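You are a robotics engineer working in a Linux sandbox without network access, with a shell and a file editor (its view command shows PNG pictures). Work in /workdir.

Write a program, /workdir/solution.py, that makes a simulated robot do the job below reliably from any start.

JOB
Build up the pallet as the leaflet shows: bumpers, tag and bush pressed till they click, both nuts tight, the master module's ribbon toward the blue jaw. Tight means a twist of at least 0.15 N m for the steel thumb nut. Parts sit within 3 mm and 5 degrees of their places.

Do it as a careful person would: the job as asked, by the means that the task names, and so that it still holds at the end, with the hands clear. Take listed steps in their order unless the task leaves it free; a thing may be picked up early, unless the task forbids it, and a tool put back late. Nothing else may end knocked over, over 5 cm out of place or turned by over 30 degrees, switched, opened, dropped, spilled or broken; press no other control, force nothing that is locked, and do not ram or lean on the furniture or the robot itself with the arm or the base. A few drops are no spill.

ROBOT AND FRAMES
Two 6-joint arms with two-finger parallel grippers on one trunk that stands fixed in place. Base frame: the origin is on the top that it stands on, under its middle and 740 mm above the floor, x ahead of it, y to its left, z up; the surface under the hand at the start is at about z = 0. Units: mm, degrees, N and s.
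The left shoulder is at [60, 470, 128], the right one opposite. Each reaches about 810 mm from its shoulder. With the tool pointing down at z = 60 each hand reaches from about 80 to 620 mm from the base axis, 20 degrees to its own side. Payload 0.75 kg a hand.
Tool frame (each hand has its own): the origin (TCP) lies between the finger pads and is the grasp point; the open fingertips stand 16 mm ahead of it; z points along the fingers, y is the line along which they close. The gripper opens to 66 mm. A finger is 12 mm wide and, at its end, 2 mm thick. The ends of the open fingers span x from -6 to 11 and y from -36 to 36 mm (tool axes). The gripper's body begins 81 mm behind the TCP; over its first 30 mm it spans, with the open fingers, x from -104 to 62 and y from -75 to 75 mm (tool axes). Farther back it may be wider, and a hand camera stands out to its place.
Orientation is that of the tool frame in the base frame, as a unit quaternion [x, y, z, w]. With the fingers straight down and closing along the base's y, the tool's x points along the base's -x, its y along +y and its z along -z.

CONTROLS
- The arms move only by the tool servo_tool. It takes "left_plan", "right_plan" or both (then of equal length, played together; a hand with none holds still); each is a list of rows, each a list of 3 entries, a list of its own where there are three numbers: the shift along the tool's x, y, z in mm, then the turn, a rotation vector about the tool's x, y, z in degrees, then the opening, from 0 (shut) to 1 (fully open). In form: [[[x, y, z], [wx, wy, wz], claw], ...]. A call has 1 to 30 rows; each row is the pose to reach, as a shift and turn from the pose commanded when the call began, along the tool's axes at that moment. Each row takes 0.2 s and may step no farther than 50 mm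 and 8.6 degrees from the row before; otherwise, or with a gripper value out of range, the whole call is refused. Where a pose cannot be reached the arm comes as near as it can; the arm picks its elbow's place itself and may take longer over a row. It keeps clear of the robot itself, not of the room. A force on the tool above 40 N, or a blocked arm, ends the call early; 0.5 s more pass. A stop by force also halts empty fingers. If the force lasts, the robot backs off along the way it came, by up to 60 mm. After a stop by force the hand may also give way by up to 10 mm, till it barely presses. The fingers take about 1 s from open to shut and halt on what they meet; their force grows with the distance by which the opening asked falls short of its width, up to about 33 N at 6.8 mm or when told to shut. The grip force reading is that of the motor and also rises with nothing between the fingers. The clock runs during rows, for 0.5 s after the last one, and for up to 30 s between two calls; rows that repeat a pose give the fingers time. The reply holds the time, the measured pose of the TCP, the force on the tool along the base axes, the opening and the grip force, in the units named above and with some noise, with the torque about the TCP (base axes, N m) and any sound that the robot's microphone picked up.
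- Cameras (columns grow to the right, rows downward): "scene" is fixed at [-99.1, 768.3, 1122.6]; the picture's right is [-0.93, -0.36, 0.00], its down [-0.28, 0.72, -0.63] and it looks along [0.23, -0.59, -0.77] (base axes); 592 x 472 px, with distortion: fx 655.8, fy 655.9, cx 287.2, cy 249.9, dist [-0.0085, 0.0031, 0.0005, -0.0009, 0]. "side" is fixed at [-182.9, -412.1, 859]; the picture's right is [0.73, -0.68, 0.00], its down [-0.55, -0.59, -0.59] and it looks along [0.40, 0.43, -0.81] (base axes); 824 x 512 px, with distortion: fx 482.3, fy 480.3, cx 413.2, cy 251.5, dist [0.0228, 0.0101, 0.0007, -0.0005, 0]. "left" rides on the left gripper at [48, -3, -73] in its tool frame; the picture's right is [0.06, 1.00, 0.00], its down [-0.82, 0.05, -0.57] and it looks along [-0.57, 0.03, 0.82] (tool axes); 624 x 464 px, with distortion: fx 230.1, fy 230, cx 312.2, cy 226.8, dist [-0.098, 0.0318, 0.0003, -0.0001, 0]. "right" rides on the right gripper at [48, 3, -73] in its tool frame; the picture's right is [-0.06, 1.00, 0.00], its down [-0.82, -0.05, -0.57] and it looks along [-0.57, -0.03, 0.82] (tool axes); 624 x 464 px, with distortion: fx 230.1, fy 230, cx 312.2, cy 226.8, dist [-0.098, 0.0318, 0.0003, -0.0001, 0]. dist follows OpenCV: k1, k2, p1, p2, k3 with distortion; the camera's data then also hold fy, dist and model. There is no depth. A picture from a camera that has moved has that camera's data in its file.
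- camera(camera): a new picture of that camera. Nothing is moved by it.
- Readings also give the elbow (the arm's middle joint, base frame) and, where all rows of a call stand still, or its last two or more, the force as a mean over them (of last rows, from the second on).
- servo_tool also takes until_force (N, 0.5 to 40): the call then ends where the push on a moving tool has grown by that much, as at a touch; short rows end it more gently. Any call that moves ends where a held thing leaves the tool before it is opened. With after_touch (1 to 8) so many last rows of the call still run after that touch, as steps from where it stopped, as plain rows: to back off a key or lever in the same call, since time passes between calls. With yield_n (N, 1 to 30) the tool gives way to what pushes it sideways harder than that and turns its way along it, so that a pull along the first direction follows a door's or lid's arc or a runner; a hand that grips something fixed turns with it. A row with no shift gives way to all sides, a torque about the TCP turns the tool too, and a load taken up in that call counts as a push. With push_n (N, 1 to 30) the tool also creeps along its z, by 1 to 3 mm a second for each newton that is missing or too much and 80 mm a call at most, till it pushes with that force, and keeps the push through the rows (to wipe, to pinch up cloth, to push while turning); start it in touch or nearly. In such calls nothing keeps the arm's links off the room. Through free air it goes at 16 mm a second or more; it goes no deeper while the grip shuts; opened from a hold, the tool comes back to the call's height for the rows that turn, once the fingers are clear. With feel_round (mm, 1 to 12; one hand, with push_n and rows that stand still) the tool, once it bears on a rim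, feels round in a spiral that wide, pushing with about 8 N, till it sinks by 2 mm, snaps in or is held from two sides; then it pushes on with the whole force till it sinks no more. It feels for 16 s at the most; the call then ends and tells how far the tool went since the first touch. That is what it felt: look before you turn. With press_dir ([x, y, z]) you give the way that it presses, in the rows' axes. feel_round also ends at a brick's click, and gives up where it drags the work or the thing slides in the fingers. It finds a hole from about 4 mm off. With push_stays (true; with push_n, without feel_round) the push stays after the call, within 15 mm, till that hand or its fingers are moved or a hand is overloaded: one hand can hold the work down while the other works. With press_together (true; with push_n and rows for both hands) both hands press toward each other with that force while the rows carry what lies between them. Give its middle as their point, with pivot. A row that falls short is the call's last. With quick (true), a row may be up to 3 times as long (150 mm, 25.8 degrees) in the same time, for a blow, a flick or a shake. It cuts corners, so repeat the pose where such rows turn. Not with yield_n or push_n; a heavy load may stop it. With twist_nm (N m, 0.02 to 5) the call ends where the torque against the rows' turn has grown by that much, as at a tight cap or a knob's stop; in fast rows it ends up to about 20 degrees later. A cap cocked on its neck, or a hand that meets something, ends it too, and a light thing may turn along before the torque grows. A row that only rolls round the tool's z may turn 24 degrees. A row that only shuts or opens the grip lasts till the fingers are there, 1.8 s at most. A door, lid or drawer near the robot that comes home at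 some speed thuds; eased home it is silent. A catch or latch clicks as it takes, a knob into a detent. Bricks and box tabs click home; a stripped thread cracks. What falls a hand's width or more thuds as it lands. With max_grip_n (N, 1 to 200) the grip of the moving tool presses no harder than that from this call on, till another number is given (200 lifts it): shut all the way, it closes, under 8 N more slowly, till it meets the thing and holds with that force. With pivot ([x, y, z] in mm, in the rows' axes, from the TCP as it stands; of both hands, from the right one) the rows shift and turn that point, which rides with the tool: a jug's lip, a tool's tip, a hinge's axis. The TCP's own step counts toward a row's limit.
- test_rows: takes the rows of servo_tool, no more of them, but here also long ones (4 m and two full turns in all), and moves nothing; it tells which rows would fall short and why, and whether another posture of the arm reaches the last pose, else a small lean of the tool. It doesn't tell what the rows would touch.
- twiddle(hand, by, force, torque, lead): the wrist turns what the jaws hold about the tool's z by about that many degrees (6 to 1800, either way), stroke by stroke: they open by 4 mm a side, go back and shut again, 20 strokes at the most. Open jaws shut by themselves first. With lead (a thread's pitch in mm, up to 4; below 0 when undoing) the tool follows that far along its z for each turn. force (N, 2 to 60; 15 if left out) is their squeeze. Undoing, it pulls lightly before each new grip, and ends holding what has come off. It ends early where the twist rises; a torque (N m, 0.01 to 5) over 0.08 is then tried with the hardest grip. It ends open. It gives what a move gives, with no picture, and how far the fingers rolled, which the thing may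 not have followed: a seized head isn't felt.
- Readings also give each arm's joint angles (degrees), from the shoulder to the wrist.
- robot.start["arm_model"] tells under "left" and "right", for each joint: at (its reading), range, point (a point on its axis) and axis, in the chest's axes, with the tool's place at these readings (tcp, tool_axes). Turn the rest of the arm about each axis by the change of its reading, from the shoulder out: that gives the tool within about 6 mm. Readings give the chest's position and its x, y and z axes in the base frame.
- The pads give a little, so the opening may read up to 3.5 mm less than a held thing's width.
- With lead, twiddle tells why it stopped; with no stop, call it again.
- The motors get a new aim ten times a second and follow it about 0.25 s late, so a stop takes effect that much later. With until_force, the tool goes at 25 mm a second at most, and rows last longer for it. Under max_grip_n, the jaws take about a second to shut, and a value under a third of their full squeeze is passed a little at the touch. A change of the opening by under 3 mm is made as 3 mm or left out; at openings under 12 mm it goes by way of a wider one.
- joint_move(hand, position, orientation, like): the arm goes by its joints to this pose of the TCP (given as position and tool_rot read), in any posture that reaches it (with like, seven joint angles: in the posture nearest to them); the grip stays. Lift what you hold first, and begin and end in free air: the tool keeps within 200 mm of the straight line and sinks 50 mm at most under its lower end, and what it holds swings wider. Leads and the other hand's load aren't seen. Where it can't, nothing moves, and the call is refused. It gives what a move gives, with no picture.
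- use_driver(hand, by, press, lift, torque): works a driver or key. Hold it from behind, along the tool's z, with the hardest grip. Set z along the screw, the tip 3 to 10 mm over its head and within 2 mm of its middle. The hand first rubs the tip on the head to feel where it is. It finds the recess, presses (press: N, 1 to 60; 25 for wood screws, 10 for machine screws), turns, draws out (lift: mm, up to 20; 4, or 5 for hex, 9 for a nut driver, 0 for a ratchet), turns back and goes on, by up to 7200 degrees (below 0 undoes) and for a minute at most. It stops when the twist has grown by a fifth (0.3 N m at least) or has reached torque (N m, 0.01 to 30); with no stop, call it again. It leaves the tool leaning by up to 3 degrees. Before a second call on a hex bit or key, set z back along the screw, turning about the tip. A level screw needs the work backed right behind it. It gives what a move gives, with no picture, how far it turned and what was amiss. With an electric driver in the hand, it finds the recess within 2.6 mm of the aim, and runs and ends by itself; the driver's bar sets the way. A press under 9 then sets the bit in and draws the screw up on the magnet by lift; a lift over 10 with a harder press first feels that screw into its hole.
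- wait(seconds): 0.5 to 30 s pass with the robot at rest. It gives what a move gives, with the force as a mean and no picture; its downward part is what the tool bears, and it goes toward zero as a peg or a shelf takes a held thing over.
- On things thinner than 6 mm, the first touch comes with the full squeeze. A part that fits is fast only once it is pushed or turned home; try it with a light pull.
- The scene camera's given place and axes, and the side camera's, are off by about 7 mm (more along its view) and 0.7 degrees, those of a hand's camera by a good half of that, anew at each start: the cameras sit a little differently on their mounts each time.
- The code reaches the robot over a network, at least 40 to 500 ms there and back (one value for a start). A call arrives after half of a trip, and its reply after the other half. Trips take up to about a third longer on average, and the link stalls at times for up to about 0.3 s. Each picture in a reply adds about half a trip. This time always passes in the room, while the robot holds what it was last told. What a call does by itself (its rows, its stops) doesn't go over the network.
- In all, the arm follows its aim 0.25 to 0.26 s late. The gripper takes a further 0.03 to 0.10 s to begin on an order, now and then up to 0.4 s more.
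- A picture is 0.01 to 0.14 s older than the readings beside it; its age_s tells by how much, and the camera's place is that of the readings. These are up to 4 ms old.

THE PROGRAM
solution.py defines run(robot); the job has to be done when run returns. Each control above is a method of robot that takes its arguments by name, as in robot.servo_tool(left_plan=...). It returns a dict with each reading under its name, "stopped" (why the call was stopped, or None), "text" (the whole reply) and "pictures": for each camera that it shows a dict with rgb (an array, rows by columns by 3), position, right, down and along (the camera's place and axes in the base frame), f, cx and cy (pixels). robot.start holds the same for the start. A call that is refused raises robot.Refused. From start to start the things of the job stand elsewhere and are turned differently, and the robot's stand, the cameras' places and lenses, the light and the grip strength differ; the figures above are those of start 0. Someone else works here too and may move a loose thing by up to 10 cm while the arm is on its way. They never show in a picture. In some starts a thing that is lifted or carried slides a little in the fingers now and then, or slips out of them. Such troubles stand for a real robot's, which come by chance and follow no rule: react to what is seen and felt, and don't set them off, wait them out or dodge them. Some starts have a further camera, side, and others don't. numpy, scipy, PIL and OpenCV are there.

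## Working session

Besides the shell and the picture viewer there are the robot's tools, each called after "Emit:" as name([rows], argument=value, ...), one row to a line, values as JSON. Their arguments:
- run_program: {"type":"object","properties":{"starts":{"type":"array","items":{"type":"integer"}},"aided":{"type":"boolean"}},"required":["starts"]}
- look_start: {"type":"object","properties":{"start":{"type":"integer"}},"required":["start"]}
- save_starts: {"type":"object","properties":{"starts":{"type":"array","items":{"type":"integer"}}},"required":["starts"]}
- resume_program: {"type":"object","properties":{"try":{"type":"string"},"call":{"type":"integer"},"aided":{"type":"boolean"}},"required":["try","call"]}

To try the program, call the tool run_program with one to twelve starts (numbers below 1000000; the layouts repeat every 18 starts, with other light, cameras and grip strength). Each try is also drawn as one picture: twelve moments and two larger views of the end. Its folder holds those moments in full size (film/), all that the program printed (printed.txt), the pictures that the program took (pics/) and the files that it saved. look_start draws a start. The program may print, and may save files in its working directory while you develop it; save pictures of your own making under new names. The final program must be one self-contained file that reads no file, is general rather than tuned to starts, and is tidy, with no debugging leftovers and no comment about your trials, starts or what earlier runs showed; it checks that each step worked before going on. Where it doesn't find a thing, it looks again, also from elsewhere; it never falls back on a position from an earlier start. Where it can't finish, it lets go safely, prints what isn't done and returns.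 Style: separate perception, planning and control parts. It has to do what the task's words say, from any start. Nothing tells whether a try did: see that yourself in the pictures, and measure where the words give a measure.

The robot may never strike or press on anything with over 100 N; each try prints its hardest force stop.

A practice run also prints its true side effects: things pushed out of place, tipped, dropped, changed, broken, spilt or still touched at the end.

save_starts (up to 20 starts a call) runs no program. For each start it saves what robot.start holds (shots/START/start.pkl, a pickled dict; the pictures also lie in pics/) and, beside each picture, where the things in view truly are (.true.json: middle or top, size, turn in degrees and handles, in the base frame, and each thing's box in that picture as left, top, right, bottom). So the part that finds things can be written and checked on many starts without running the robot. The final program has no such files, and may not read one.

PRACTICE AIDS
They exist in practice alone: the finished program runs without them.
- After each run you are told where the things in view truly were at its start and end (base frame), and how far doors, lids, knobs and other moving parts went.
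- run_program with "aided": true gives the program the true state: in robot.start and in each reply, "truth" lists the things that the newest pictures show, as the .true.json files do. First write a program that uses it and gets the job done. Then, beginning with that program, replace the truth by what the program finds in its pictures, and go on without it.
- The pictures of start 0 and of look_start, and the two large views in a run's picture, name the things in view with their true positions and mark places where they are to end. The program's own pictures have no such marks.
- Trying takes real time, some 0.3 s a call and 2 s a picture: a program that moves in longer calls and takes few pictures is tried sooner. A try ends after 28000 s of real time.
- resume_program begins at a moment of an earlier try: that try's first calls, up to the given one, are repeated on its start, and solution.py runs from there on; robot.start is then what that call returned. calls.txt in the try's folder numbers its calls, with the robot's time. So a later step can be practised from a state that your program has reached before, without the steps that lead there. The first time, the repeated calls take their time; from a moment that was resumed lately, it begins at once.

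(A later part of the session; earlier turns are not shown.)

```bash
cd /workdir; cat src/30_edges.py src/40_calibration.py src/60_arm.py
```

```text
# ======================================================================================
# Perception: pictures, and fitting shapes to their edges
# ======================================================================================

class Picture:
    """A picture with its lens. Camera axes: x to the right, y down, z along the view."""

    def __init__(self, data):
        self.rgb = np.asarray(data["rgb"])[:, :, :3]
        self.smooth = cv2.GaussianBlur(self.rgb.astype(np.float32), (0, 0), 0.6)
        self.height, self.width = self.rgb.shape[:2]
        self.focal = np.array([data["f"], data.get("fy", data["f"])], float)
        self.centre = np.array([data["cx"], data["cy"]], float)
        self.dist = np.array(data.get("dist", np.zeros(5)), float)
        axes = np.array([data["right"], data["down"], data["along"]], float).T
        self.given = pose(data["position"], Rotation.from_matrix(axes).as_matrix())

    def project(self, points):
        depth = np.maximum(points[:, 2], 1e-3)
        x, y = points[:, 0] / depth, points[:, 1] / depth
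        k1, k2, p1, p2, k3 = self.dist
        r2 = x * x + y * y
        gain = 1 + np.minimum(r2, 4) * (k1 + np.minimum(r2, 4) * (k2 + np.minimum(r2, 4) * k3))
        return np.c_[x * gain + 2 * p1 * x * y + p2 * (r2 + 2 * x * x),
                     y * gain + p1 * (r2 + 2 * y * y) + 2 * p2 * x * y] * self.focal + self.centre

    def inside(self, pixels, border=3):
        return ((pixels > border) & (pixels < (self.width - 1 - border,
                                               self.height - 1 - border))).all(1)

    def rays(self, pixels):
        lens = np.array([[self.focal[0], 0, self.centre[0]], [0, self.focal[1], self.centre[1]],
                         [0, 0, 1]])
        pixels = np.asarray(pixels, float).reshape(-1, 1, 2)
        criteria = (cv2.TERM_CRITERIA_COUNT, 30, 0)
        flat = cv2.undistortPointsIter(pixels, lens, self.dist, None, None, criteria)[:, 0]
        return np.c_[flat, np.ones(len(flat))]

    def colours(self, pixels):
        """The colours at a 2-D array of pixel places."""
        return cv2.remap(self.smooth, pixels.astype(np.float32), None, cv2.INTER_CUBIC,
                         borderMode=cv2.BORDER_REPLICATE)


class Outline:
    """The visible edge points of a shape, each with the picture's contrast across it."""

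    STEP = 0.5

    def __init__(self, picture, shape, placed, others, reach, spacing=2.5):
        eye = inverse(placed)[:3, 3]
        points, tangents, numbers = shape.edge_points(eye, spacing / picture.focal[0])
        seen = carry(placed, points)
        keep = (seen[:, 2] > 15) & picture.inside(picture.project(seen))
        keep &= ~shape.hides(points, eye, -0.12)
        for other, where, margin in others:
            back = inverse(where)
            keep[keep] = ~other.hides(carry(back, seen[keep]), back[:3, 3], margin)
        self.keep = keep
        self.points, self.numbers, seen = points[keep], numbers[keep], seen[keep]
        self.count = len(seen)
        if not self.count:
            return
        self.pixels = picture.project(seen)
        rates = np.stack([(picture.project(seen + 0.01 * axis) - self.pixels) * 100
                          for axis in placed[:3, :3].T], axis=2)
        along = np.einsum("nij,nj->ni", rates, tangents[keep])
        along /= np.linalg.norm(along, axis=1, keepdims=True) + 1e-9
        self.normals = np.c_[along[:, 1], -along[:, 0]]
        by_shift = np.einsum("ni,nij->nj", self.normals, rates)
        self.jacobian = np.c_[by_shift, np.cross(self.points, by_shift) * RAD]
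        self.half = int(reach / self.STEP) + 2
        offsets = np.arange(-self.half - 1, self.half + 2) * self.STEP
        grid = self.pixels[:, None] + offsets[None, :, None] * self.normals[:, None]
        profile = sum(picture.colours(grid + s * along[:, None]) for s in (-0.9, 0, 0.9)) / 3
        self.slope = profile[:, 2:] - profile[:, :-2]
        self.contrast = np.linalg.norm(self.slope, axis=2)

    def peaks(self):
        """Offsets and strengths of the contrast's maxima; the strength is 0 elsewhere."""
        left, mid, right = self.contrast[:, :-2], self.contrast[:, 1:-1], self.contrast[:, 2:]
        found = (mid > left) & (mid >= right)
        fine = 0.5 * (left - right) / np.minimum(left - 2 * mid + right, -1e-6)
        offsets = (np.arange(1 - self.half, self.half) + np.where(found, fine, 0)) * self.STEP
        return offsets, np.where(found, mid, 0)

    def matches(self, expected, width):
        """For each point the edge that best fits its expected offset, and a weight for it."""
        offsets, strength = self.peaks()
        merit = strength * np.exp(-0.5 * ((offsets - expected[:, None]) / (1.5 * width)) ** 2)
        pick = np.arange(self.count), merit.argmax(1)
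        offset, strength = offsets[pick], strength[pick]
        weight = strength ** 4 / (strength ** 4 + 9.0 ** 4)
        return offset, weight / (1 + ((offset - expected) / width) ** 2) ** 2

    def evidence(self, width):
        """Normal equations for the twist that moves the points onto their edges. Each edge
        may lie a little to one side as a whole, which is left out of the evidence."""
        offset, weight = self.matches(np.zeros(self.count), width)
        weight = weight / max(0.3, width / 2) ** 2
        J = self.jacobian
        members = (self.numbers[:, None] == np.unique(self.numbers)) * weight[:, None]
        shared = J.T @ members
        scaled = shared / (members.sum(0) + 1 / max(0.15, width / 5) ** 2)
        return (J.T @ (weight[:, None] * J) - scaled @ shared.T,
                J.T @ (weight * offset) - scaled @ (members.T @ offset))

    def support(self):
        """The share of the points that lie on an edge."""
        return float(self.matches(np.zeros(self.count), 1.0)[1].mean()) if self.count else 0.0


class Fit:
    """The pose of a shape in the camera's axes that best suits the picture and a first guess.
    `spread` is the covariance of the guess, as a twist in the shape's axes."""

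    FEWEST = 12

    def __init__(self, picture, shape, guess, spread, others=()):
        self.pose, self.information = guess, np.zeros((6, 6))
        self.support, self.count = 0.0, 0
        self.outline = None
        trust = np.linalg.inv(spread)
        if not self._search(picture, shape, spread, others):
            return
        for width in (1.6, 1.0, 0.7, 0.55):
            outline = Outline(picture, shape, self.pose, others, 2 + 2 * width)
            if outline.count < self.FEWEST:
                return
            self.information, pull = outline.evidence(width)
            pull += trust @ twist_between(self.pose, guess)
            self.pose = nudged(self.pose, np.linalg.solve(self.information + trust, pull))
        self.outline = Outline(picture, shape, self.pose, others, 3)
        self.support, self.count = self.outline.support(), self.outline.count
        self.spread = np.linalg.inv(self.information + trust)
        moved = twist_between(guess, self.pose)
        self.surprise = float(np.sqrt(moved @ trust @ moved))

    def _search(self, picture, shape, spread, others):
        """Tries many poses about the guess, in ever narrower rounds."""
        draws = np.random.default_rng(0).normal(size=(2500, 6))
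        draws[0] = 0
        root = np.linalg.cholesky(spread)
        reach = 3.0
        for scale in (1.2, 0.5, 0.22, 0.1):
            outline = Outline(picture, shape, self.pose, others, 3, 4.0)
            if outline.count < self.FEWEST / 2:
                return False
            wander = scale * np.sqrt(((outline.jacobian @ root) ** 2).sum(1).mean())
            if wander < 0.6:
                break
            reach = min(3 * wander + 3, 45)
            outline = Outline(picture, shape, self.pose, others, reach, 4.0)
            blur = max(0.7, wander / 4) / Outline.STEP
            contrast = outline.contrast ** 2 / (outline.contrast ** 2 + 18.0 ** 2)
            contrast = cv2.GaussianBlur(contrast, (2 * int(2.5 * blur) + 1, 1), blur)
            twists = scale * draws @ root.T
            index = np.rint(twists @ outline.jacobian.T / Outline.STEP).astype(int) + outline.half
            merit = contrast[np.arange(outline.count), index.clip(0, 2 * outline.half)].mean(1)
            merit *= 1 - 0.006 * scale ** 2 * (draws ** 2).sum(1)
            self.pose = nudged(self.pose, twists[merit.argmax()])
        return True


def variances(*deviations):
    return np.diag(np.square(np.array(deviations, float)))


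# ======================================================================================
# Perception: where the hands truly are
# ======================================================================================

class Calibration:
    """Joint offsets, sag and camera mount of both arms, and the pallet's place, from all
    sightings of the pallet and of the fingers. Near and recent sightings count most."""

    ARM_SPREAD = np.array([2.5, 1.5, 1.5, 4.5, 2.5, 3.5,        # joint offsets
                           0.5, 0.5,                            # sag of shoulder and elbow
                           2.6, 2.6, 5.0, 0.3, 0.3, 0.3])       # camera mount
    SIZE = len(ARM_SPREAD)
    READING_SPREAD = np.array([0.15, 0.15, 0.2, 0.05, 0.05, 0.05])

    def __init__(self, chains, mounts):
        self.chains, self.mounts = chains, mounts
        self.slots = {side: k * self.SIZE for k, side in enumerate(chains)}
        self.deviation = np.r_[self.ARM_SPREAD, self.ARM_SPREAD, 30, 30, 10]
        self.prior = np.zeros(len(self.deviation))
        self.values = self.prior.copy()
        self.covariance = np.diag(self.deviation ** 2)
        self.sightings = []

    @property
    def pallet(self):
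        x, y, yaw = self.values[-3:]
        return flat_pose(x, y, 0, yaw)

    def expect_pallet(self, placed):
        self.prior[-3:] = self.values[-3:] = placed[0, 3], placed[1, 3], yaw_of(placed)

    def _own(self, side):
        return self.values[self.slots[side]:self.slots[side] + self.SIZE]

    def _levers(self, side, angles):
        J = self.chains[side].forward(angles)[1]
        return -J[2, 1:3] / RAD / 300 - (1.5, 1.0)

    def offsets(self, side, angles):
        own = self._own(side)
        offsets = own[:6].copy()
        offsets[1:3] += own[6:8] * self._levers(side, angles)
        return offsets

    def tool(self, side, angles):
        return self.chains[side].place(angles + self.offsets(side, angles))

    def mount(self, side):
        return nudged(self.mounts[side], self._own(side)[8:])

    def camera(self, side, angles):
        return self.tool(side, angles) @ self.mount(side)

    def predict(self, side, angles):
        """The pallet (the tool, if no angles are given) in the camera's axes, how its twist
        depends on the values, and how it depends on a twist of the tool."""
        slot, rates = self.slots[side], np.zeros((6, len(self.values)))
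        if angles is None:
            seen, by_tool = inverse(self.mount(side)), np.zeros((6, 6))
        else:
            T, J = self.chains[side].forward(angles + self.offsets(side, angles))
            seen = inverse(T @ self.mount(side)) @ self.pallet
            by_tool = -twist_map(inverse(self.pallet) @ pose(T[:3, 3]))
            rates[:, slot:slot + 6] = by_tool @ J
            rates[:, slot + 6:slot + 8] = by_tool @ J[:, 1:3] * self._levers(side, angles)
            rates[:3, -3:-1] = self.pallet[:2, :3].T
            rates[5, -1] = 1
        rates[:, slot + 8:slot + 14] = -twist_map(inverse(seen))
        return seen, rates, by_tool

    def expectation(self, side, angles, looseness=3.0):
        """A first guess and its covariance for a Fit of the pallet or of the fingers."""
        seen, rates, by_tool = self.predict(side, angles)
        noise = by_tool @ np.diag((looseness * self.READING_SPREAD) ** 2) @ by_tool.T
        return seen, rates @ self.covariance @ rates.T + noise + 1e-4 * np.eye(6)

    def add(self, side, angles, fit):
        self.sightings.append((side, angles, fit.pose, fit.information))
        for _ in range(3 if len(self.sightings) < 16 else 1):
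            self._improve()

    def _improve(self):
        normal = np.diag(1 / self.deviation ** 2)
        pull = normal @ (self.prior - self.values)
        latest, age = {}, dict.fromkeys(self.chains, 0)
        for side, angles, measured, information in reversed(self.sightings):
            seen, rates, by_tool = self.predict(side, angles)
            noise = variances(0.1, 0.1, 0.1, 0.03, 0.03, 0.03)
            if angles is not None:
                apart = norm((angles - latest.setdefault(side, angles))[:5]) / 15
                age[side] += 1
                grown = 1 + apart ** 2 + age[side] / 8
                noise = by_tool @ np.diag(grown * self.READING_SPREAD ** 2) @ by_tool.T
            weight = np.linalg.solve(np.eye(6) + information @ noise, information)
            miss = twist_between(seen, measured)
            if len(self.sightings) > 8 and (angles is None or age[side] > 1):
                weight = weight / max(1.0, miss @ weight @ miss / 30)
            normal += rates.T @ weight @ rates
            pull += rates.T @ weight @ miss
        self.covariance = np.linalg.inv(normal)
        self.values += self.covariance @ pull


# ======================================================================================
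# Control: one arm
# ======================================================================================

def hand_pose(position, yaw):
    """The tool pointing down; at yaw 0 its camera looks ahead."""
    return flat_pose(*position, yaw) @ DOWN


class Arm:
    """Moves the tool to true poses. Each joint trails its aim by an amount that depends on
    the way it last went, so the aim is set joint by joint, with that play taken up."""

    ROW_MM, ROW_DEG = 46.0, 8.0

    def __init__(self, robot, side, chain, calibration):
        self.robot, self.side, self.chain, self.calibration = robot, side, chain, calibration
        self.opening = FULL_OPENING
        self.read(robot.start)
        self.aim = self.angles.copy()
        self.bias = np.zeros(6)

    # ---- readings

    def read(self, reply):
        side = self.side
        self.reply = reply
        told = np.array(reply[side + "_joint angles"], float)[Chain.JOINTS]
        T, J = self.chain.forward(told)
        rotation = Rotation.from_quat(reply[side + "_tool_rot"]).as_matrix()
        miss = np.r_[reply[side + "_position"] - T[:3, 3], turn_vector(rotation @ T[:3, :3].T)]
        weight = np.array([1, 1, 1, 1.5, 1.5, 1.5])[:, None]
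        self.angles = told + np.linalg.solve(J.T @ (weight * J) + 2 * np.eye(6),
                                             (weight * J).T @ miss)
        self.width = float(reply[side + "_gripper_width"])
        self.grip_force = float(reply[side + "_gripper_force"])
        self.force = np.array(reply[side + "_wrist_force"], float)
        self.torque = np.array(reply[side + "_torque"], float)
        return reply

    @property
    def tool(self):
        return self.calibration.tool(self.side, self.angles)

    def angles_for(self, goal, near):
        """The readings at which the tool is truly at the goal."""
        offsets = self.calibration.offsets(self.side, near)
        true = self.chain.solve(goal, near + offsets)
        return true - self.calibration.offsets(self.side, true - offsets)

    # ---- the joints' play

    def play(self, angles):
        """How far each joint stands from its aim when it rises, and when it falls."""
        shoulder, elbow = -self.chain.forward(angles)[1][2, 1:3] / RAD / 300
        rising = np.array([-0.18, 0.12 * shoulder - 0.15, -0.1, -0.18, -0.3, -0.25])
        falling = np.array([0.15, 1.58 * shoulder + 0.1, 0.9 * elbow, 0.2, 0.25, 0.2])
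        return rising + self.bias, falling + self.bias

    def learn_play(self, before):
        rising, falling = self.play(self.angles)
        lag, went = self.angles - self.aim, self.angles - before
        edge = np.where(went > 0, rising, falling)
        moved = np.abs(went) > (0.1, 0.25, 0.25, 0.4, 0.4, 0.4)
        self.bias += 0.7 * np.where(moved, lag - edge, lag - np.clip(lag, rising, falling))

    def resync(self):
        """After the robot has changed its aim by itself."""
        self.bias[:] = 0
        self.aim = self.angles - np.mean(self.play(self.angles), axis=0)

    # ---- moving

    def send(self, aims, **options):
        """Plays a list of joint aims as rows."""
        claw = float(np.clip(self.opening / FULL_OPENING, 0, 1))
        steps, last = [], self.aim
        for aim in aims:
            step = twist_between(self.chain.place(last), self.chain.place(aim))
            count = int(max(norm(step[:3]) / self.ROW_MM, norm(step[3:]) / self.ROW_DEG)) + 1
            steps += [last + (aim - last) * (k + 1) / count for k in range(count)]
            last = aim
        for first in range(0, len(steps), 30):
            origin, before = self.chain.place(self.aim), self.angles
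            twists = [twist_between(origin, self.chain.place(aim))
                      for aim in steps[first:first + 30]]
            rows = [[t[:3].tolist(), t[3:].tolist(), claw] for t in twists]
            reply = self.read(self.robot.servo_tool(**{self.side + "_plan": rows}, **options))
            self.aim = steps[first:first + 30][-1]
            if reply["stopped"] or any("out of reach" in key for key in reply):
                self.resync()
                return False
        return True

    def aims_along(self, path, ignore):
        """Aims that lead the joints through a list of readings; the first takes up play."""
        aims, here, aim = [], self.angles, self.aim
        for angles in path:
            change = angles - here
            going = np.abs(change) > ignore
            lag = np.where(change > 0, *self.play(angles))
            if not aims:
                aims.append(np.where(going, here - lag, aim))
            here = np.where(going, angles, here)
            aim = np.where(going, angles - lag, aim)
            aims.append(aim)
        return aims

    def path_to(self, goals, speed):
        """Readings along straight lines through the goals, with the wrist kept in range."""
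        path, start, angles = [], self.tool, self.angles
        for goal in goals:
            ends = []
            for T in (start, goal):
                yaw = yaw_of(T @ DOWN)
                lean = turn_vector(T[:3, :3] @ hand_pose((0, 0, 0), yaw)[:3, :3].T)
                ends.append(np.r_[T[:3, 3], lean, wrap(yaw - self.chain.heading(T[:3, 3]))])
            change = twist_between(start, goal)
            count = int(max(norm(change[:3]) / speed, norm(change[3:]) / 6.0,
                            abs(ends[1][6] - ends[0][6]) / 7.0)) + 1
            for k in range(count):
                mix = ends[0] + (ends[1] - ends[0]) * (k + 1) / count
                T = hand_pose(mix[:3], mix[6] + self.chain.heading(mix[:3]))
                angles = self.angles_for(pose(mix[:3], turn(mix[3:6]) @ T[:3, :3]), angles)
                path.append(angles)
            start = goal
        return path

    def move(self, *goals, speed=30.0, opening=None, rest=1):
        """Goes through the goals in free air; tells whether nothing stopped the arm."""
        if opening is not None:
            self.opening = opening
        path = self.path_to(goals, speed)
        before = path[-2] if len(path) > 1 else self.angles
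        aims = self.aims_along(path, (0.02, 0.04, 0.04, 0.1, 0.1, 0.1))
        done = self.send(aims + aims[-1:] * rest)
        if done:
            self.learn_play(before)
        return done

    def motion_of(self, point):
        """How a point of the tool shifts, and the tool turns, for a degree of each joint."""
        T, J = self.chain.forward(self.angles + self.calibration.offsets(self.side, self.angles))
        J[:3] += np.cross(J[3:].T, T[:3, :3] @ point).T * RAD
        return J

    def trim(self, point, shift, spin, within, spin_within):
        """Shifts a point of the tool sideways and turns the tool about it, with the wrist
        alone. A joint that stands still sticks, so each one takes a short run-up."""
        J = self.motion_of(point)[[0, 1, 5]][:, 3:]
        change = np.r_[0, 0, 0, np.linalg.solve(J, np.r_[shift, spin])]
        going = np.abs(change) * np.r_[0, 0, 0, np.linalg.norm(J[:2, :2], axis=0) / within,
                                      1 / spin_within] > 1
        goal = self.angles + change
        aim = np.where(going, goal - self.play(goal)[0], self.aim)
        run_up = np.where(going, np.minimum(aim - 1.2, self.aim), aim)
        done = self.send([run_up, aim, aim])
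        self.bias += 0.8 * np.where(going, self.angles - goal, 0)
        return done

    def sink(self, depth):
        """Lowers the tool a little with the shoulder alone."""
        aim = self.aim.copy()
        aim[1] -= depth / self.motion_of(np.zeros(3))[2, 1]
        return self.send([aim])

    def bearing(self):
        """The upward force on the tool, as the shoulder's torque tells it."""
        wrist = carry(self.tool, self.chain.wrist) - self.chain.shoulder
        outward = wrist[:2] / norm(wrist[:2])
        return self.force[2] - self.force[:2] @ outward * wrist[2] / norm(wrist[:2])
```

```bash
cd /workdir; cat dev/common.py dev/exp12.py dev/show.py dev/load.py dev/brief.py
```

```text
import pickle, time
np.set_printoptions(precision=2, suppress=True, linewidth=200)
def setup(robot):
    s=robot.start; chest=np.array([0,0,128.])
    chains={h:Chain(s['arm_model'][h],chest) for h in ('left','right')}
    mounts={h:inverse(pose(s[h+'_position'],Rotation.from_quat(s[h+'_tool_rot']).as_matrix()))@Picture(s['pictures'][h]).given for h in chains}
    cal=Calibration(chains,mounts)
    return cal,{h:Arm(robot,h,chains[h],cal) for h in chains}
PAL=pallet_shape()
def snap(A): return A.robot.camera(camera=A.side)['pictures'][A.side]
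def see_fingers(A,pic):
    f=Fit(pic,gripper_shape(A.width),*A.calibration.expectation(A.side,None))
    if f.support>.5: A.calibration.add(A.side,None,f)
    return f
def see_pallet(A,pic,extra=[]):
    cal=A.calibration; others=[(gripper_shape(A.width),inverse(cal.mount(A.side)),1.0)]+extra
    g,sp=cal.expectation(A.side,A.angles); f=Fit(pic,PAL,g,sp,others)
    if f.count:
        tc=inverse(cal.mount(A.side)); d=twist_between(inverse(g)@tc,inverse(f.pose)@tc)
        if f.support<.75 or f.surprise>3: print(A.side,'pallet support %.2f n %d surprise %.1f'%(f.support,f.count,f.surprise),d)
    if f.support>.45: cal.add(A.side,A.angles,f)
    return f
def dev_find_pallet(A,pic):
    cam=A.calibration.camera(A.side,A.angles)
    m=cv2.morphologyEx((pic.smooth.max(2)<105).astype(np.uint8),cv2.MORPH_CLOSE,np.ones((7,7))); best=None
    g=np.stack(np.meshgrid(np.arange(-95,96,10),np.arange(-95,96,10),[12]),-1).reshape(-1,3); ins=np.abs(g[:,:2]).max(1)<80
    for dx in np.arange(200,340,8):
        for dy in np.arange(-60,60,8)+A.tool[1,3]:
            for yaw in np.arange(-106,-73,4):
                T=inverse(cam)@flat_pose(dx,dy,0,yaw); u=np.round(pic.project(carry(T,g))).astype(int)
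                ok=pic.inside(u)&(u[:,1]<190); e=(m[u[ok,1],u[ok,0]]>0)==ins[ok]; sc=e.sum()-2*(~e).sum()
                if best is None or sc>best[0]: best=(sc,T)
    others=[(gripper_shape(A.width),inverse(A.calibration.mount(A.side)),1.0)]
    f=Fit(pic,PAL,best[1],variances(5,5,6,3,3,2.5),others); f=Fit(pic,PAL,f.pose,variances(2,2,3,1.5,1.5,1),others)
    print('found pallet',f.support,f.count)
    if not any(s[1] is not None for s in A.calibration.sightings): A.calibration.expect_pallet(cam@f.pose)
    A.calibration.add(A.side,A.angles,f)
def lean(T,v): return pose(T[:3,3],turn(v)@T[:3,:3])
def dev_calibrate(A,c):
    see_fingers(A,Picture(A.robot.start['pictures'][A.side]))
    A.move(hand_pose((c[0]+15,c[1],140),0),rest=2); pic=Picture(snap(A)); dev_find_pallet(A,pic)
    c=A.calibration.pallet[:3,3]; h=A.chain.heading(c); u=turn((0,0,h))[:,0]; v=turn((0,0,h))[:,1]
    for p,yaw,l in ((c-u*60+(0,0,130),h,-v*20),(c+(0,0,110),h+90,u*18),(c+u*10+(0,0,100),h-90,-u*18),(c-u*20+(0,0,100),h+150,v*5)):
        A.move(lean(hand_pose(p,yaw),l),rest=2); pic=Picture(snap(A)); see_pallet(A,pic); 
    print(A.side,A.calibration._own(A.side),A.calibration.values[-3:])
class Logged:
    def __init__(s,robot): s.r=robot; s.start=robot.start; s.Refused=robot.Refused; s.log=[]; s.tag=''
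    def __getattr__(s,n):
        f=getattr(s.r,n)
        def g(**k):
            r=f(**k); s.log.append(dict(call=n,args=k,reply=r,tag=s.tag)); return r
        return g
    def note(s,**k): s.log[-1].update(k)
    def save(s): pickle.dump(s.log,open('log.pkl','wb'))
def things(r):
    t=r['truth']; return t['things'] if isinstance(t,dict) else t
def spread_in(T,cov_world_axes):
    R=np.kron(np.eye(2),T[:3,:3]); return R.T@cov_world_axes@R
def see_part(A,pic,kind,W,cov,extra=[]):
    cal=A.calibration; cam=cal.camera(A.side,A.angles)
    f=Fit(pic,kind.shape,inverse(cam)@W,cov,[(gripper_shape(A.width),inverse(cal.mount(A.side)),1.0)]+extra)
    W2=cam@f.pose; print('  see',kind.name,'sup %.2f n %d'%(f.support,f.count),twist_between(W,W2),np.sqrt(np.diag(f.spread)) if f.count else '')
    return W2,(f.spread if f.count else cov)+variances(.2,.2,.2,.1,.1,.1)
def extra_keys(r):
    return {k:v for k,v in r.items() if not k.startswith(('left_','right_','chest','left j','right j')) and k not in('text','pictures','truth','time') and v is not None}
def fine(A,goal,steps=(2.0,1,.45,.15,0),show=True):
    """slanted monotonic approach"""
    q=A.angles_for(goal,A.angles); d=q-A.angles_for(pose((0,0,14))@goal,q)
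    m=np.array([.45,.8,.8,.8,.8,.8]); d=np.where(d<0,-1,1)*np.maximum(np.abs(d),m)
    for k,s in enumerate(steps):
        tgt=q-s*d; before=A.angles
        if k==0: A.move(A.calibration.tool(A.side,tgt))
        else:
            A.send([A.aim+np.where((tgt-A.angles)*d>0,tgt-A.angles,0)]*2 if k>1 else A.aims_along([tgt],0.01)+A.aims_along([tgt],0.01)[-1:]); 
        A.robot.note(q=A.angles,aim=A.aim,tgt=tgt)
        if show and k: print('   fine',s,A.tool[:3,3]-A.calibration.tool(A.side,tgt)[:3,3],A.angles-tgt)
    A.learn_play(q-d)
def run(robot):
    robot=Logged(robot)
    try: main(robot)
    finally: robot.save()
SEATS=[(BUMPER,(-66,66,14),21,'left',1),(BUMPER,(-66,-66,14),21,'left',1),(BUMPER,(66,66,14),21,'right',1),(BUMPER,(66,-66,14),21,'right',1),
 (TARGET,(26,-58,12),21,'right',0),(TAG,(-26,-58,12),15.9,'left',1),(BUSH,(0,58,12),15.9,'right',1),(PILLAR,(-58,0,12),47.3,'left',0),(PILLAR,(58,0,12),47.3,'right',0),
 (PLATE,(0,0,32),47.3,'left',0),(NUT,(-58,0,40),47.3,'left',2),(NUT,(58,0,40),47.3,'right',2),(JAW,(19.25,0,40),49,'right',0),(INSERT,(-11.75,0,40),49,'right',0),(MODULE,(-11.75,0,49.8),53.5,'right',0),(SLEEVE,(0,58,15),26,'left',0)]
def main(robot,first=0,last=10):
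    global PAL
    cal,arms=setup(robot); truth=list(things(robot.start)); rng=np.random.default_rng(0)
    ctr={h:np.mean([t['centre'] for t in truth if (t['centre'][1]>0)==(h=='left')],0) for h in arms}
    home=lambda A:A.move(pose((0,0,max(0,130-A.tool[2,3])))@A.tool,hand_pose((ctr[A.side][0]+30,ctr[A.side][1],150),0))
    home(arms['left'])
    for A in arms.values(): dev_calibrate(A,np.array([265,0,0.])); home(A)
    for n,(K,seat,entry,side,finish) in enumerate(SEATS[first:last]):
        A=arms[side]; print('=====',K.name,seat)
        t=[t for t in truth if t['name']==K.name and (t['centre'][1]>0)==(side=='left')][0]; truth.remove(t)
        S=lambda:cal.pallet@pose(seat)
        toward=np.arctan2(*(S()[:2,3]-cal.pallet[:2,3])[::-1])/RAD; hd=A.chain.heading(S()[:3,3])
        W=flat_pose(*t['centre'][:2],4,t['yaw']); hp=A.chain.heading(W[:3,3])
        if K.period==0:
            yaw=hd+np.clip(wrap(toward-hd),-150,150); W=flat_pose(*W[:3,3],wrap(hp*.5)); g=0
        else:
            opts=[(abs(wrap(t['yaw']+g-hp))>160 or abs(wrap(yaw_of(S())+g+f-hd))>160,abs(wrap(yaw_of(S())+g+f-toward))*(norm(seat[:2])>30)+.3*abs(wrap(t['yaw']+g-hp))+.3*abs(wrap(yaw_of(S())+g+f-hd)),g,f) for g in K.grips for f in ((0,180) if K.period==180 else (0,))]
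            print(sorted(opts)); _,_,g,f=min(opts); yaw=yaw_of(S())+g+f
        width=K.grips[g]; robot.tag=f'pick{n}'
        cov=variances(7,7,2,.7,.7,1.5 if K.period else .1)
        grasp=lambda W: flat_pose(*W[:3,3],yaw_of(W)+g)@pose((0 if K is NUT else TIP_X,0,K.hold+TIP_Z))@DOWN
        A.move(pose((0,0,100))@grasp(W),pose((0,0,60))@grasp(W),opening=min(66,width+18))
        W,cov=see_part(A,Picture(snap(A)),K,W,cov)
        A.move(pose((0,0,K.height-K.hold+8))@grasp(W)); W,cov=see_part(A,Picture(snap(A)),K,W,cov)
        A.move(grasp(W),speed=10); print('at grasp',twist_between(grasp(W),A.tool))
        A.opening=0; A.send([A.aim]); print('closed',A.width,A.grip_force,twist_between(grasp(W),A.tool))
        H=inverse(A.tool)@W; H[1,3]=0
        A.move(pose((0,0,110))@A.tool); robot.tag=f'place{n}'
        def goal(h,off=(0,0)):
            if K.period: return cal.pallet@flat_pose(seat[0]+off[0],seat[1]+off[1],h,f)@inverse(H)
            T=hand_pose((0,0,0),yaw); up=(T@H)[:3,2]; T=pose(rotation=turn(np.cross(up,(0,0,1))/RAD))@T
            return pose((cal.pallet@pose((seat[0]+off[0],seat[1]+off[1],h)))[:3,3]-(T@H)[:3,3])@T
        def look(hcov=variances(1,1,1,3,3,1 if K.period else .1)):
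            nonlocal H
            pic=Picture(snap(A)); W,cov=see_part(A,pic,K,A.tool@H,hcov); H=inverse(A.tool)@W
            see_pallet(A,pic,[(K.shape,inverse(cal.mount(A.side))@H,1.5)]); return tilt_of(H@DOWN)
        A.move(goal(100),goal(entry+25)); print('in hand',look(),H[:3,3])
        def rel():
            P=inverse(cal.pallet@pose(seat))@A.tool@H; return np.r_[P[:2,3],P[2,3]+seat[2]-entry,wrap(yaw_of(P),180) if K.period else 0]
        tests=[] if n in (2,3,8) else [1.0,1.5,1.5,2.0] if n else [.8,1.2,1.2,1.6,1.6,2.0]
        for k,r in enumerate(tests+[0]*4):
            a=rng.uniform(0,6.3); off=r*np.array([np.cos(a),np.sin(a)])
            A.move(goal(entry+14,off)); A.move(goal(entry+5,off),speed=5)
            if k==0: look(variances(.5,.5,.5,1,1,.3))
            es=[]
            for i in range(5):
                e=rel(); es.append(round(norm(e[:2]-off),2))
                if es[-1]<.45 and abs(e[3])<.4: break
                A.trim(H[:3,3],-cal.pallet[:2,:2]@(e[:2]-off),-e[3],.25,.3)
            free=A.bearing(); print(' try',off,'trims',es,rel(),'free %.1f'%free)
            for i in range(6):
                A.sink(min(rel()[2]+3.5,3)); e=rel(); print('    ',e,'%.1f'%(A.bearing()-free),A.reply.get('heard') or '')
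                if A.bearing()-free>4.5 or e[2]<-2.8: break
            if r==0 and e[2]<-2.5: break
            A.move(pose((0,0,16))@A.tool)
            if e[2]>-2.8:
                if look(variances(1,1,1,7,7,1))>12: print('TILTED')
        robot.tag=f'press{n}'
        while rel()[2]+entry-seat[2]>5 and A.bearing()-free<8: A.move(pose((0,0,-min(15,rel()[2]+entry-seat[2]-3)))@A.tool,speed=6); print('  down',rel(),'%.1f'%(A.bearing()-free))
        for i in range(12):
            A.sink(3); print('  press',rel(),'%.1f'%(A.bearing()-free),A.force,A.reply.get('heard') or '')
            if A.reply.get('heard') or A.bearing()-free>(24 if finish==1 else 5) or A.reply['stopped']: break
        A.sink(-(A.bearing()-free)/2); A.opening=min(66,width+10); A.send([A.aim]); A.move(pose((0,0,40))@A.tool)
        PAL=Shape().add(PAL,np.eye(4)); pic=Picture(snap(A)); see_pallet(A,pic,[(K.shape,inverse(cal.camera(side,A.angles))@S(),1.5)])
        W,_=see_part(A,pic,K,S(),variances(1,1,1.5,1,1,1)); PAL.add(K.shape,pose(seat))
        print([(t['centre'],t['foot_top_z'],t['tilt']) for t in things(robot.log[-1]['reply']) if t['name']==K.name and norm(np.array(t['centre'][:2])-S()[:2,3])<30])
        A.move(pose((0,0,130-A.tool[2,3]))@A.tool)
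        if n+1==last or SEATS[n+1][3]!=side: home(A)
    pickle.dump((cal,truth,PAL,{h:(A.aim,A.bias,A.opening) for h,A in arms.items()}),open('state.pkl','wb')) if False else None
import cv2,numpy as np
def grid(ims,cols,path,labels=None):
    h=max(i.shape[0] for i in ims); w=max(i.shape[1] for i in ims)
    rows=(len(ims)+cols-1)//cols
    G=np.zeros((rows*h,cols*w,3),np.uint8)
    for k,i in enumerate(ims):
        if i.ndim==2: i=np.dstack([i]*3)
        y,x=(k//cols)*h,(k%cols)*w
        G[y:y+i.shape[0],x:x+i.shape[1]]=i
        if labels is not None: cv2.putText(G,str(labels[k]),(x+4,y+16),0,0.5,(255,0,255),1,cv2.LINE_AA)
    cv2.imwrite(path,G[:,:,::-1])
def zoom(im,f): return cv2.resize(im,None,fx=f,fy=f,interpolation=cv2.INTER_CUBIC)
COL=[(0,0,220),(220,0,0),(0,150,0),(200,0,200),(0,150,150),(120,120,0)]
def plot(series,w=260,h=220,title='',line=True):
    im=np.full((h,w,3),255,np.uint8)
    series=[(np.arange(len(s)),np.asarray(s,float)) if not isinstance(s,tuple) else (np.asarray(s[0],float),np.asarray(s[1],float)) for s in series]
    X=np.concatenate([s[0] for s in series]); Y=np.concatenate([s[1] for s in series])
    x0,x1,y0,y1=X.min(),X.max()+1e-9,Y.min(),Y.max()+1e-9
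    f=lambda x,y:(int(35+(x-x0)/(x1-x0)*(w-42)),int(h-16-(y-y0)/(y1-y0)*(h-32)))
    st=10**np.floor(np.log10((y1-y0)/2)); st*= 5 if (y1-y0)/st>14 else (2 if (y1-y0)/st>7 else 1)
    for y in np.arange(np.ceil(y0/st),y1/st)*st:
        cv2.line(im,f(x0,y),f(x1,y),(215,215,215)); cv2.putText(im,f'{y:.3g}',(0,f(x0,y)[1]+4),0,.35,(0,0,0))
    cv2.putText(im,f'{x0:.3g}',(30,h-3),0,.35,(0,0,0)); cv2.putText(im,f'{x1:.3g}',(w-35,h-3),0,.35,(0,0,0)); cv2.putText(im,title,(40,11),0,.4,(0,0,0))
    for k,(x,y) in enumerate(series):
        P=[f(a,b) for a,b in zip(x,y)]
        if line: cv2.polylines(im,[np.array(P)],False,COL[k%6],1,cv2.LINE_AA)
        for p in P: cv2.circle(im,p,2,COL[k%6],-1)
    return im
import glob,pickle,sys,os,json,time
for f in sorted(glob.glob('/workdir/src/[0-8]*.py')): exec(compile(open(f).read(),f,'exec'))
exec(open('/workdir/dev/show.py').read())
np.set_printoptions(precision=2,suppress=True,linewidth=200)
def draw(pic,outs,f=2,crop=None):
    im=zoom(pic.rgb,f).copy()
    for o in outs:
        if not o.count: continue
        off,w=o.matches(np.zeros(o.count),0.8)
        for p,ww in zip(o.pixels,w):
            cv2.circle(im,tuple(np.round(((p+.5)*f-.5)*8).astype(int)),6,(0,255,0) if ww>.4 else (255,0,0),-1,cv2.LINE_AA,3)
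    if crop is not None: im=im[int(crop[1]*f):int(crop[3]*f),int(crop[0]*f):int(crop[2]*f)]
    return im
import sys,re
out=[]
for l in open(sys.argv[1]):
    l=re.sub(r' +',' ',l.rstrip()).replace('[ ','[').replace(' ]',']')
    if l.startswith(' see'): l=l[:l.rfind('[')]
    if l.startswith((' [',' press',' down')): out[-1]+=' |'+l.replace('press','p')
    else: out.append(l)
print('\n'.join(out))
```

View /workdir/start0/pics/000_scene.png

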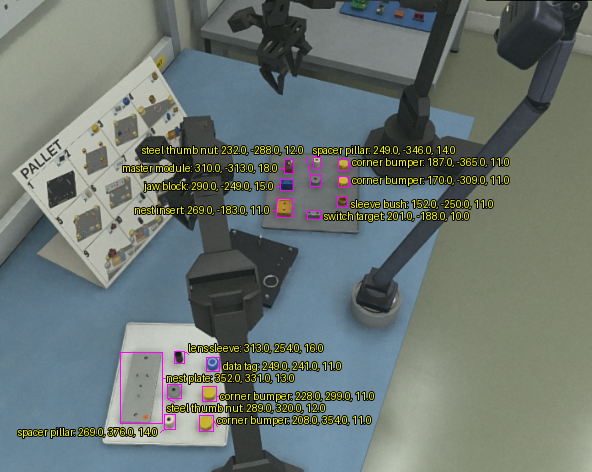

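```bash
cd /workdir; python3 dev/brief.py runs/012_start0/printed.txt | awk '/===== sleeve bush/{p=1} p' | cut -c1-420 | head -80; ls runs/012_start0 runs/012_start0/film
```

```text
===== sleeve bush (0, 58, 12)
 see sleeve bush sup 0.72 n 97 [-1.94 1.18 -2.17 -0.28 -0.04 -0.] 
 see sleeve bush sup 0.65 n 144 [0.07 0.06 0.72 0.54 -0.4 0.] 
at grasp [0.93 -1. -0.37 0.22 -0. 0.13]
closed 20.5 33.4 [0.84 -1.53 -0.19 0.24 0.02 0.03]
 see sleeve bush sup 0.65 n 126 [0.14 -0.17 -3.88 -0.84 -1.88 0.] 
right pallet support 0.44 n 436 surprise 4.5 [-0.53 0.96 -0.59 0.43 -0.24 0.3]
in hand 2.3606364122344834 [2.38 -0.14 25.57]
 see sleeve bush sup 0.68 n 124 [0.15 0.03 -0.58 0.29 1.62 0.] 
right pallet support 0.44 n 322 surprise 2.8 [-0.75 0.78 0.3 -0.02 -0.08 0.22]
 try [-0.77 0.64] trims [2.16, 1.51, 1.54, 1.44, 1.34] [-0.24 0.06 -2.69 0.] free 9.1 | [-0.29 0.04 -2.68 0.] -1.4 | [-0.29 0.04 -2.68 0.] -1.7 | [-0.29 0.04 -2.68 0.] 0.0 | [-0.33 0.06 -2.79 0.] -0.2 | [-0.36 0.01 -2.68 0.] -1.5 | [-0.36 0.01 -2.68 0.] 1.4
 see sleeve bush sup 0.65 n 125 [0.14 -0.09 -0.16 -0.59 -1.31 0.] 
right pallet support 0.43 n 422 surprise 4.1 [-0.38 0.31 -0.55 0.36 -0.26 0.39]
 try [0.99 1.13] trims [1.03, 3.3, 1.31, 1.47, 1.25] [-0.02 0.47 7.02 0.] free 0.7 | [0.35 0.05 5.96 0.] 1.4 | [0.99 -0.07 5.18 0.] 0.7 | [2.95 -1.19 0.31 0.] 1.5 | [2.72 -1.02 0.3 0.] 8.1
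 see sleeve bush sup 0.68 n 124 [-0.01 0.1 0.06 0.47 -0.02 -0.] 
right pallet support 0.45 n 422 surprise 3.7 [-0.21 0.3 -0.72 0.34 -0.17 0.38]
 try [-0.25 -1.48] trims [1.73, 1.15, 1.21, 1.21, 1.14] [0.32 -0.55 -1.32 0.] free -0.4 | [0.32 -0.67 -1.32 0.] 1.7 | [0.37 -0.62 -1.33 0.] 3.7 | [0.03 -0.63 -1.64 0.] 6.2
 see sleeve bush sup 0.67 n 126 [-0.22 0.08 0.25 0.08 0.32 -0.] 
right pallet support 0.43 n 321 surprise 5.0 [-0.3 0.42 -0.54 0.18 -0.57 0.45]
 try [-1.97 -0.33] trims [0.5, 0.29] [-1.68 -0.34 1.93 0.] free 1.6 | [-1.96 -0.21 0.82 0.] 0.1 | [-1.71 -0.28 0.46 0.] 4.2 | [-1.83 -0.27 0.47 0.] 9.4
 see sleeve bush sup 0.66 n 124 [0.34 -0.09 -0.28 -0.3 -0.88 0.] 
right pallet support 0.44 n 422 surprise 4.5 [-0.36 0.29 -0.69 0.4 -0.3 0.41]
 try [-0. 0.] trims [3.71, 0.42] [0.24 -0.34 -2.04 0.] free 1.7 | [0.24 -0.34 -2.14 0.] 2.5 | [0.14 -0.34 -2.16 0.] 3.2 | [-0.27 -0.16 -2.43 0.] 5.8
 see sleeve bush sup 0.67 n 123 [0.05 -0.18 -0.05 -0.43 -0.11 0.] 
right pallet support 0.42 n 412 surprise 4.7 [-0.18 0.17 -0.53 0.35 -0.39 0.48]
 try [-0. 0.] trims [0.49, 0.74, 0.61, 0.46, 0.44] [0.22 -0.38 -2.25 0.] free 1.1 | [0.22 -0.41 -2.34 0.] 1.8 | [0.2 -0.43 -2.33 0.] 3.2 | [0.19 -0.43 -2.45 0.] 3.4 | [0.04 -0.41 -2.65 0.] 4.7 | p [0.12 -0.47 -2.61 0.] 5.9 [-3.8 -9.6 4.9] | p [0.03 -0.47 -2.7 0.] 8.0 [0.3 0.2 9.1] | p [-0.11 -0.72 -3.09 0.] 12.5 [4.3 4.6 14.8] | p [-0.23 -0.74 -3.08 0.] 14.6 [3.3 4.2 16.7] | p [-0.26 -0.74 -3.07 0.] 13.5 [-1.3 -5.6 1
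right pallet support 0.47 n 408 surprise 3.1 [-0.34 -0.03 -0.6 0.21 -0.07 0.37]
 see sleeve bush sup 0.66 n 107 [0.02 -0.36 1.05 1.03 -0.12 0.] 
[([331.0, 0.0, 22.0], [15.0, 29.0], 0)]
===== spacer pillar (-58, 0, 12)
 see spacer pillar sup 0.86 n 71 [6.65 0.99 -1.89 0.3 -0.41 -0.] 
 see spacer pillar sup 0.63 n 97 [0.07 -0.13 -0.01 -0.02 -0.21 0.] 
at grasp [-0.18 -2.15 -1.12 0.16 0.08 -0.45]
closed 16.7 32.6 [0.45 -2.87 0.27 0. -0.12 -0.41]
 see spacer pillar sup 0.74 n 97 [0.23 -1.88 -0.78 -0.21 0.02 -0.] 
left pallet support 0.53 n 677 surprise 2.5 [-0.43 -0.16 -0.26 0. 0.03 0.33]
in hand 0.4784162212650739 [2.75 -1.88 21.51]
 see spacer pillar sup 0.78 n 97 [0.09 0.05 -0.17 -0. 0.07 0.] 
left pallet support 0.48 n 709 surprise 2.3 [-0.36 -0.49 -0.06 0.02 -0.09 0.27]
 try [0.78 -0.63] trims [0.08] [0.82 -0.56 5.82 0.] free 3.1 | [0.27 -0.75 2.04 0.] -0.2 | [-0.14 -0.8 -0.19 0.] -0.7 | [0.01 -0.99 -3.36 0.] -1.2
 try [1.38 -0.58] trims [0.23] [1.52 -0.77 3.81 0.] free 3.0 | [1.26 -0.91 0.93 0.] -1.3 | [0.63 -0.98 -2.96 0.] -0.7
 try [-0.95 1.16] trims [0.86, 0.33] [-0.63 1.26 2.86 0.] free 2.4 | [-1.04 0.88 0.28 0.] 0.6 | [-0.84 0.54 -0.24 0.] 5.0
 see spacer pillar sup 0.77 n 97 [0.27 0.01 -0.52 -0. 0.19 0.] 
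left pallet support 0.50 n 683 surprise 2.4 [-0.02 -0.34 -0.1 0.03 -0.07 0.33]
 try [-1.79 -0.89] trims [0.05] [-1.84 -0.91 5.13 0.] free 3.3 | [-1.9 -0.95 1.91 0.] -0.4 | [-1.96 -0.8 -0.3 0.] 1.8 | [-1.94 -0.8 -0.5 0.] 3.5 | [-1.75 -0.77 -0.69 0.] 7.2
 see spacer pillar sup 0.78 n 97 [0.06 0.04 0.06 0.14 -0. 0.] 
left pallet support 0.50 n 682 surprise 2.2 [-0.35 -0.46 -0.13 -0.04 -0.12 0.23]
 try [-0. 0.] trims [0.4] [0.39 -0.04 3.9 0.] free 3.5 | [-0.45 -0.48 1.47 0.] -0.9 | [-1.48 -0.84 -0.76 0.] 0.3 | [-0.99 -0.74 -1.26 0.] 3.1 | [-0.47 -1.03 -4.8 0.] -1.2 | down [-0.2 -0.81 -18.19 0.] -0.9 | down [-0.07 -0.79 -32.67 0.] -0.8 | p [0.03 -0.82 -35.25 0.] 0.6 [1.5 -2.1 4.7] | p [-0.16 -0.73 -36.06 0.] 4.5 [1.6 -3.1 8.8] | p [-0.16 -0.7 -36.14 0.] 7.0 [-0.8 1.1 10.2]
left pallet support 0.46 n 693 surprise 2.3 [-0.38 -0.49 -0.03 -0.06 -0.06 0.26]
 see spacer pillar sup 0.77 n 86 [0.27 -0.43 0.95 0.22 0.2 0.] 
[([273.0, 58.0, 24.0], [14.0, 34.0], 0)]
===== spacer pillar (58, 0, 12)
 see spacer pillar sup 0.90 n 70 [-4.31 -0.81 -1.12 -0.41 -0.45 0.] 
 see spacer pillar sup 0.84 n 97 [0.01 0.13 0.05 0.03 -0.23 0.] 
at grasp [-0.49 0.84 1.03 0.12 0.33 0.14]
closed 16.7 33.3 [0.07 0.76 1.41 0.15 0.35 0.11]
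 see spacer pillar sup 0.70 n 98 [0.37 -0.08 -0.27 0.31 -0.17 0.] 
right pallet support 0.52 n 594 surprise 4.6 [1.01 0.31 -1.05 -0.04 -0.46 0.34]
in hand 1.2047812877265935 [2.84 -0.08 19.88]
 see spacer pillar sup 0.75 n 101 [-0.14 0.08 -0.07 0.03 0.07 0.] 
right pallet support 0.51 n 609 surprise 6.0 [1.13 0.29 -0.85 0.06 -0.68 0.44]
 try [-0. -0.] trims [1.67, 1.75, 1.34, 1.65, 0.46] [0.52 -1.13 1. 0.] free 1.3 | [-0.02 -0.88 0.88 0.] 1.8 | [0.65 -1.15 -1. 0.] 1.5 | [0.85 -0.95 -2.97 0.] 1.0 | down [0.35 -0.45 -18.32 0.] 0.8 | down [0.32 -0.72 -32.41 0.] 1.2 | p [0.8 -0.77 -34.63 0.] 1.1 [1.6 2.4 3.] | p [0.78 -0.78 -34.93 0.] 5.2 [1.4 0.3 6.7]
right pallet support 0.51 n 635 surprise 5.0 [0.79 0.38 -0.45 0.13 -0.52 0.44]
 see spacer pillar sup 0.79 n 80 [0.35 -0.73 1.45 0.04 -0.36 -0.] 
[([274.0, -59.0, 24.0], [14.0, 34.0], 0)]
===== nest plate (0, 0, 32)
[(np.False_, np.float64(21.23094340093981), 0, 0), (np.False_, np.float64(86.76905659906019), 180, 0)]
 see nest plate sup 0.28 n 331 [2.32 29.14 -3.29 -1.01 -0.43 -2.27] 
 see nest plate sup 0.45 n 287 [-0.1 0.42 -0.2 0.08 0.34 0.19] 
at grasp [0.54 0.4 -7.43 -0.05 -0.24 0.15]
closed 45.3 1.2 [-0.51 -6.25 -7.75 0.35 -0.1 0.88]
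 see nest plate sup 0.13 n 160 [-0.49 -1.27 0.75 1.72 5.77 1.89] 
left pallet support 0.28 n 555 surprise 4.9 [-0.69 1.08 -0.83 -0.55 -0.03 0.27]
in hand 5.886739794140928 [4.52 -1.27 24.44]
 see nest plate sup 0.09 n 161 [0.19 -0. -0.22 0.23 0.82 -0.04] 
left pallet support 0.36 n 618 surprise 5.2 [-0.83 2.07 -0.17 -0.33 0.19 0.13]
 try [-0.53 0.85] trims [1.25, 3.65, 0.99, 0.94, 1.93] [-1.56 -0.21 -0.89 -0.08] free 2.2 | [-0.67 0.09 -1.06 -0.03] 0.2 | [-0.91 -0.03 -1.78 -0.03] -0.2 | [-1.87 -0.75 -6.26 -0.02] -0.9
 try [-1.17 0.94] trims [1.43, 2.25, 0.4] [-1.5 1.16 -2.38 0.18] free 1.1 | [-1.54 1.14 -2.5 0.13] 0.3 | [-1.68 1.84 -2.82 0.03] 0.5
 try [1.17 -0.94] trims [0.9, 0.67, 3.68, 2.16, 1.21] [1.3 -1.55 -1.1 0.09] free 1.7 | [1.27 -1.67 -1.31 0.09] -0.2 | [-0.21 -2.66 -3.88 0.12] -0.1
 try [0.28 1.98] trims [1.54, 1.03, 0.73, 0.33] [-0. 1.81 1.38 -0.04] free 1.3 | [-0.1 1.81 1.28 -0.04] 1.0 | [-0.45 1.63 -1.25 -0.04] 0.8 | [-1.21 1.19 -3.26 -0.05] 0.8
runs/012_start0:
calls.txt
film
film.png
log.pkl
pics
printed.txt
solution.py

runs/012_start0/film:
00_0s.png
01_46s.png
02_81s.png
03_119s.png
04_166s.png
05_229s.png
06_285s.png
07_398s.png
08_546s.png
09_711s.png
10_789s.png
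11_892s.png
```

```bash
cd /workdir; python3 - <<'E'
import json,glob
for s in range(18):
    fs=sorted(glob.glob(f'shots/{s}/pics/*.true.json'))
    T={}
    for f in fs:
        d=json.load(open(f)); th=d['things'] if isinstance(d,dict) else d
        for t in th:
            T[(t['name'],tuple(round(x) for x in t.get('centre',t.get('top',[0,0,0]))[:2]))]=t
    if s==0:
        for k,t in T.items(): print(json.dumps(t)[:330])
    print(s,[f.split('_')[-1][:-10] for f in fs],len(T))
E
```

```text
{"name": "switch target", "centre": [201.0, -188.0, 10.0], "size": [30.0, 14.0, 12.0], "yaw": 17.0, "tilt": 0, "foot_top_z": [4.0, 16.0], "box": [471, 330, 484, 348]}
{"name": "spacer pillar", "centre": [269.0, 376.0, 14.0], "size": [18.0, 18.0, 20.0], "yaw": -70.0, "tilt": 0, "foot_top_z": [4.0, 24.0], "box": [324, 166, 332, 177]}
{"name": "spacer pillar", "centre": [249.0, -346.0, 14.0], "size": [18.0, 18.0, 20.0], "yaw": -73.0, "tilt": 0, "foot_top_z": [4.0, 24.0], "box": [554, 371, 567, 385]}
{"name": "nest plate", "centre": [352.0, 331.0, 13.0], "size": [142.0, 54.0, 17.0], "yaw": -70.0, "tilt": 0, "foot_top_z": [4.0, 21.0], "box": [336, 150, 395, 183]}
{"name": "nest insert", "centre": [269.0, -183.0, 11.0], "size": [44.0, 32.0, 14.0], "yaw": -73.0, "tilt": 0, "foot_top_z": [4.0, 18.0], "box": [485, 303, 513, 327]}
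{"name": "jaw block", "centre": [290.0, -249.0, 15.0], "size": [15.0, 30.0, 21.0], "yaw": -73.0, "tilt": 0, "foot_top_z": [4.0, 25.0], "box": [525, 320, 540, 340]}
{"name": "master module", "centre": [310.0, -313.0, 18.0], "size": [34.0, 22.0, 27.0], "yaw": 107.0, "tilt": 0, "foot_top_z": [4.0, 31.0], "box": [554, 338, 575, 357]}
{"name": "lens sleeve", "centre": [313.0, 254.0, 16.0], "size": [15.0, 15.0, 23.0], "yaw": -70.0, "tilt": 0, "foot_top_z": [4.0, 27.0], "box": [371, 182, 377, 194]}
{"name": "corner bumper", "centre": [208.0, 354.0, 11.0], "size": [24.0, 24.0, 14.0], "yaw": -70.0, "tilt": 0, "foot_top_z": [4.0, 18.0], "box": [309, 183, 319, 195]}
{"name": "corner bumper", "centre": [187.0, -365.0, 11.0], "size": [24.0, 24.0, 14.0], "yaw": -73.0, "tilt": 0, "foot_top_z": [4.0, 18.0], "box": [540, 402, 556, 418]}
{"name": "corner bumper", "centre": [228.0, 299.0, 11.0], "size": [24.0, 24.0, 14.0], "yaw": -70.0, "tilt": 0, "foot_top_z": [4.0, 18.0], "box": [329, 191, 340, 203]}
{"name": "corner bumper", "centre": [170.0, -309.0, 11.0], "size": [24.0, 24.0, 14.0], "yaw": -73.0, "tilt": 0, "foot_top_z": [4.0, 18.0], "box": [510, 386, 525, 402]}
{"name": "steel thumb nut", "centre": [289.0, 320.0, 12.0], "size": [26.0, 26.0, 15.0], "yaw": -70.0, "tilt": 0, "foot_top_z": [4.0, 19.0], "box": [344, 174, 354, 184]}
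{"name": "steel thumb nut", "centre": [232.0, -288.0, 12.0], "size": [26.0, 26.0, 15.0], "yaw": -73.0, "tilt": 0, "foot_top_z": [4.0, 19.0], "box": [522, 356, 537, 371]}
{"name": "data tag", "centre": [249.0, 241.0, 11.0], "size": [24.0, 24.0, 13.0], "yaw": -70.0, "tilt": 0, "foot_top_z": [4.0, 17.0], "box": [351, 200, 362, 211]}
{"name": "sleeve bush", "centre": [152.0, -250.0, 11.0], "size": [22.0, 22.0, 14.0], "yaw": -73.0, "tilt": 0, "foot_top_z": [4.0, 18.0], "box": [479, 370, 492, 384]}
0 ['left', 'right', 'scene', 'side'] 16
1 ['left', 'right', 'scene', 'side'] 16
2 ['left', 'right', 'scene', 'side'] 16
3 ['left', 'right', 'scene', 'side'] 16
4 ['left', 'right', 'scene', 'side'] 16
5 ['left', 'right', 'scene', 'side'] 16
6 ['left', 'right', 'scene', 'side'] 16
7 ['left', 'right', 'scene', 'side'] 16
8 ['left', 'right', 'scene', 'side'] 16
9 ['left', 'right', 'scene', 'side'] 16
10 ['left', 'right', 'scene', 'side'] 16
11 ['left', 'right', 'scene', 'side'] 16
12 ['left', 'right', 'scene', 'side'] 16
13 ['left', 'right', 'scene', 'side'] 16
14 ['left', 'right', 'scene', 'side'] 16
15 ['left', 'right', 'scene', 'side'] 16
16 ['left', 'right', 'scene', 'side'] 16
17 ['left', 'right', 'scene', 'side'] 16
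```

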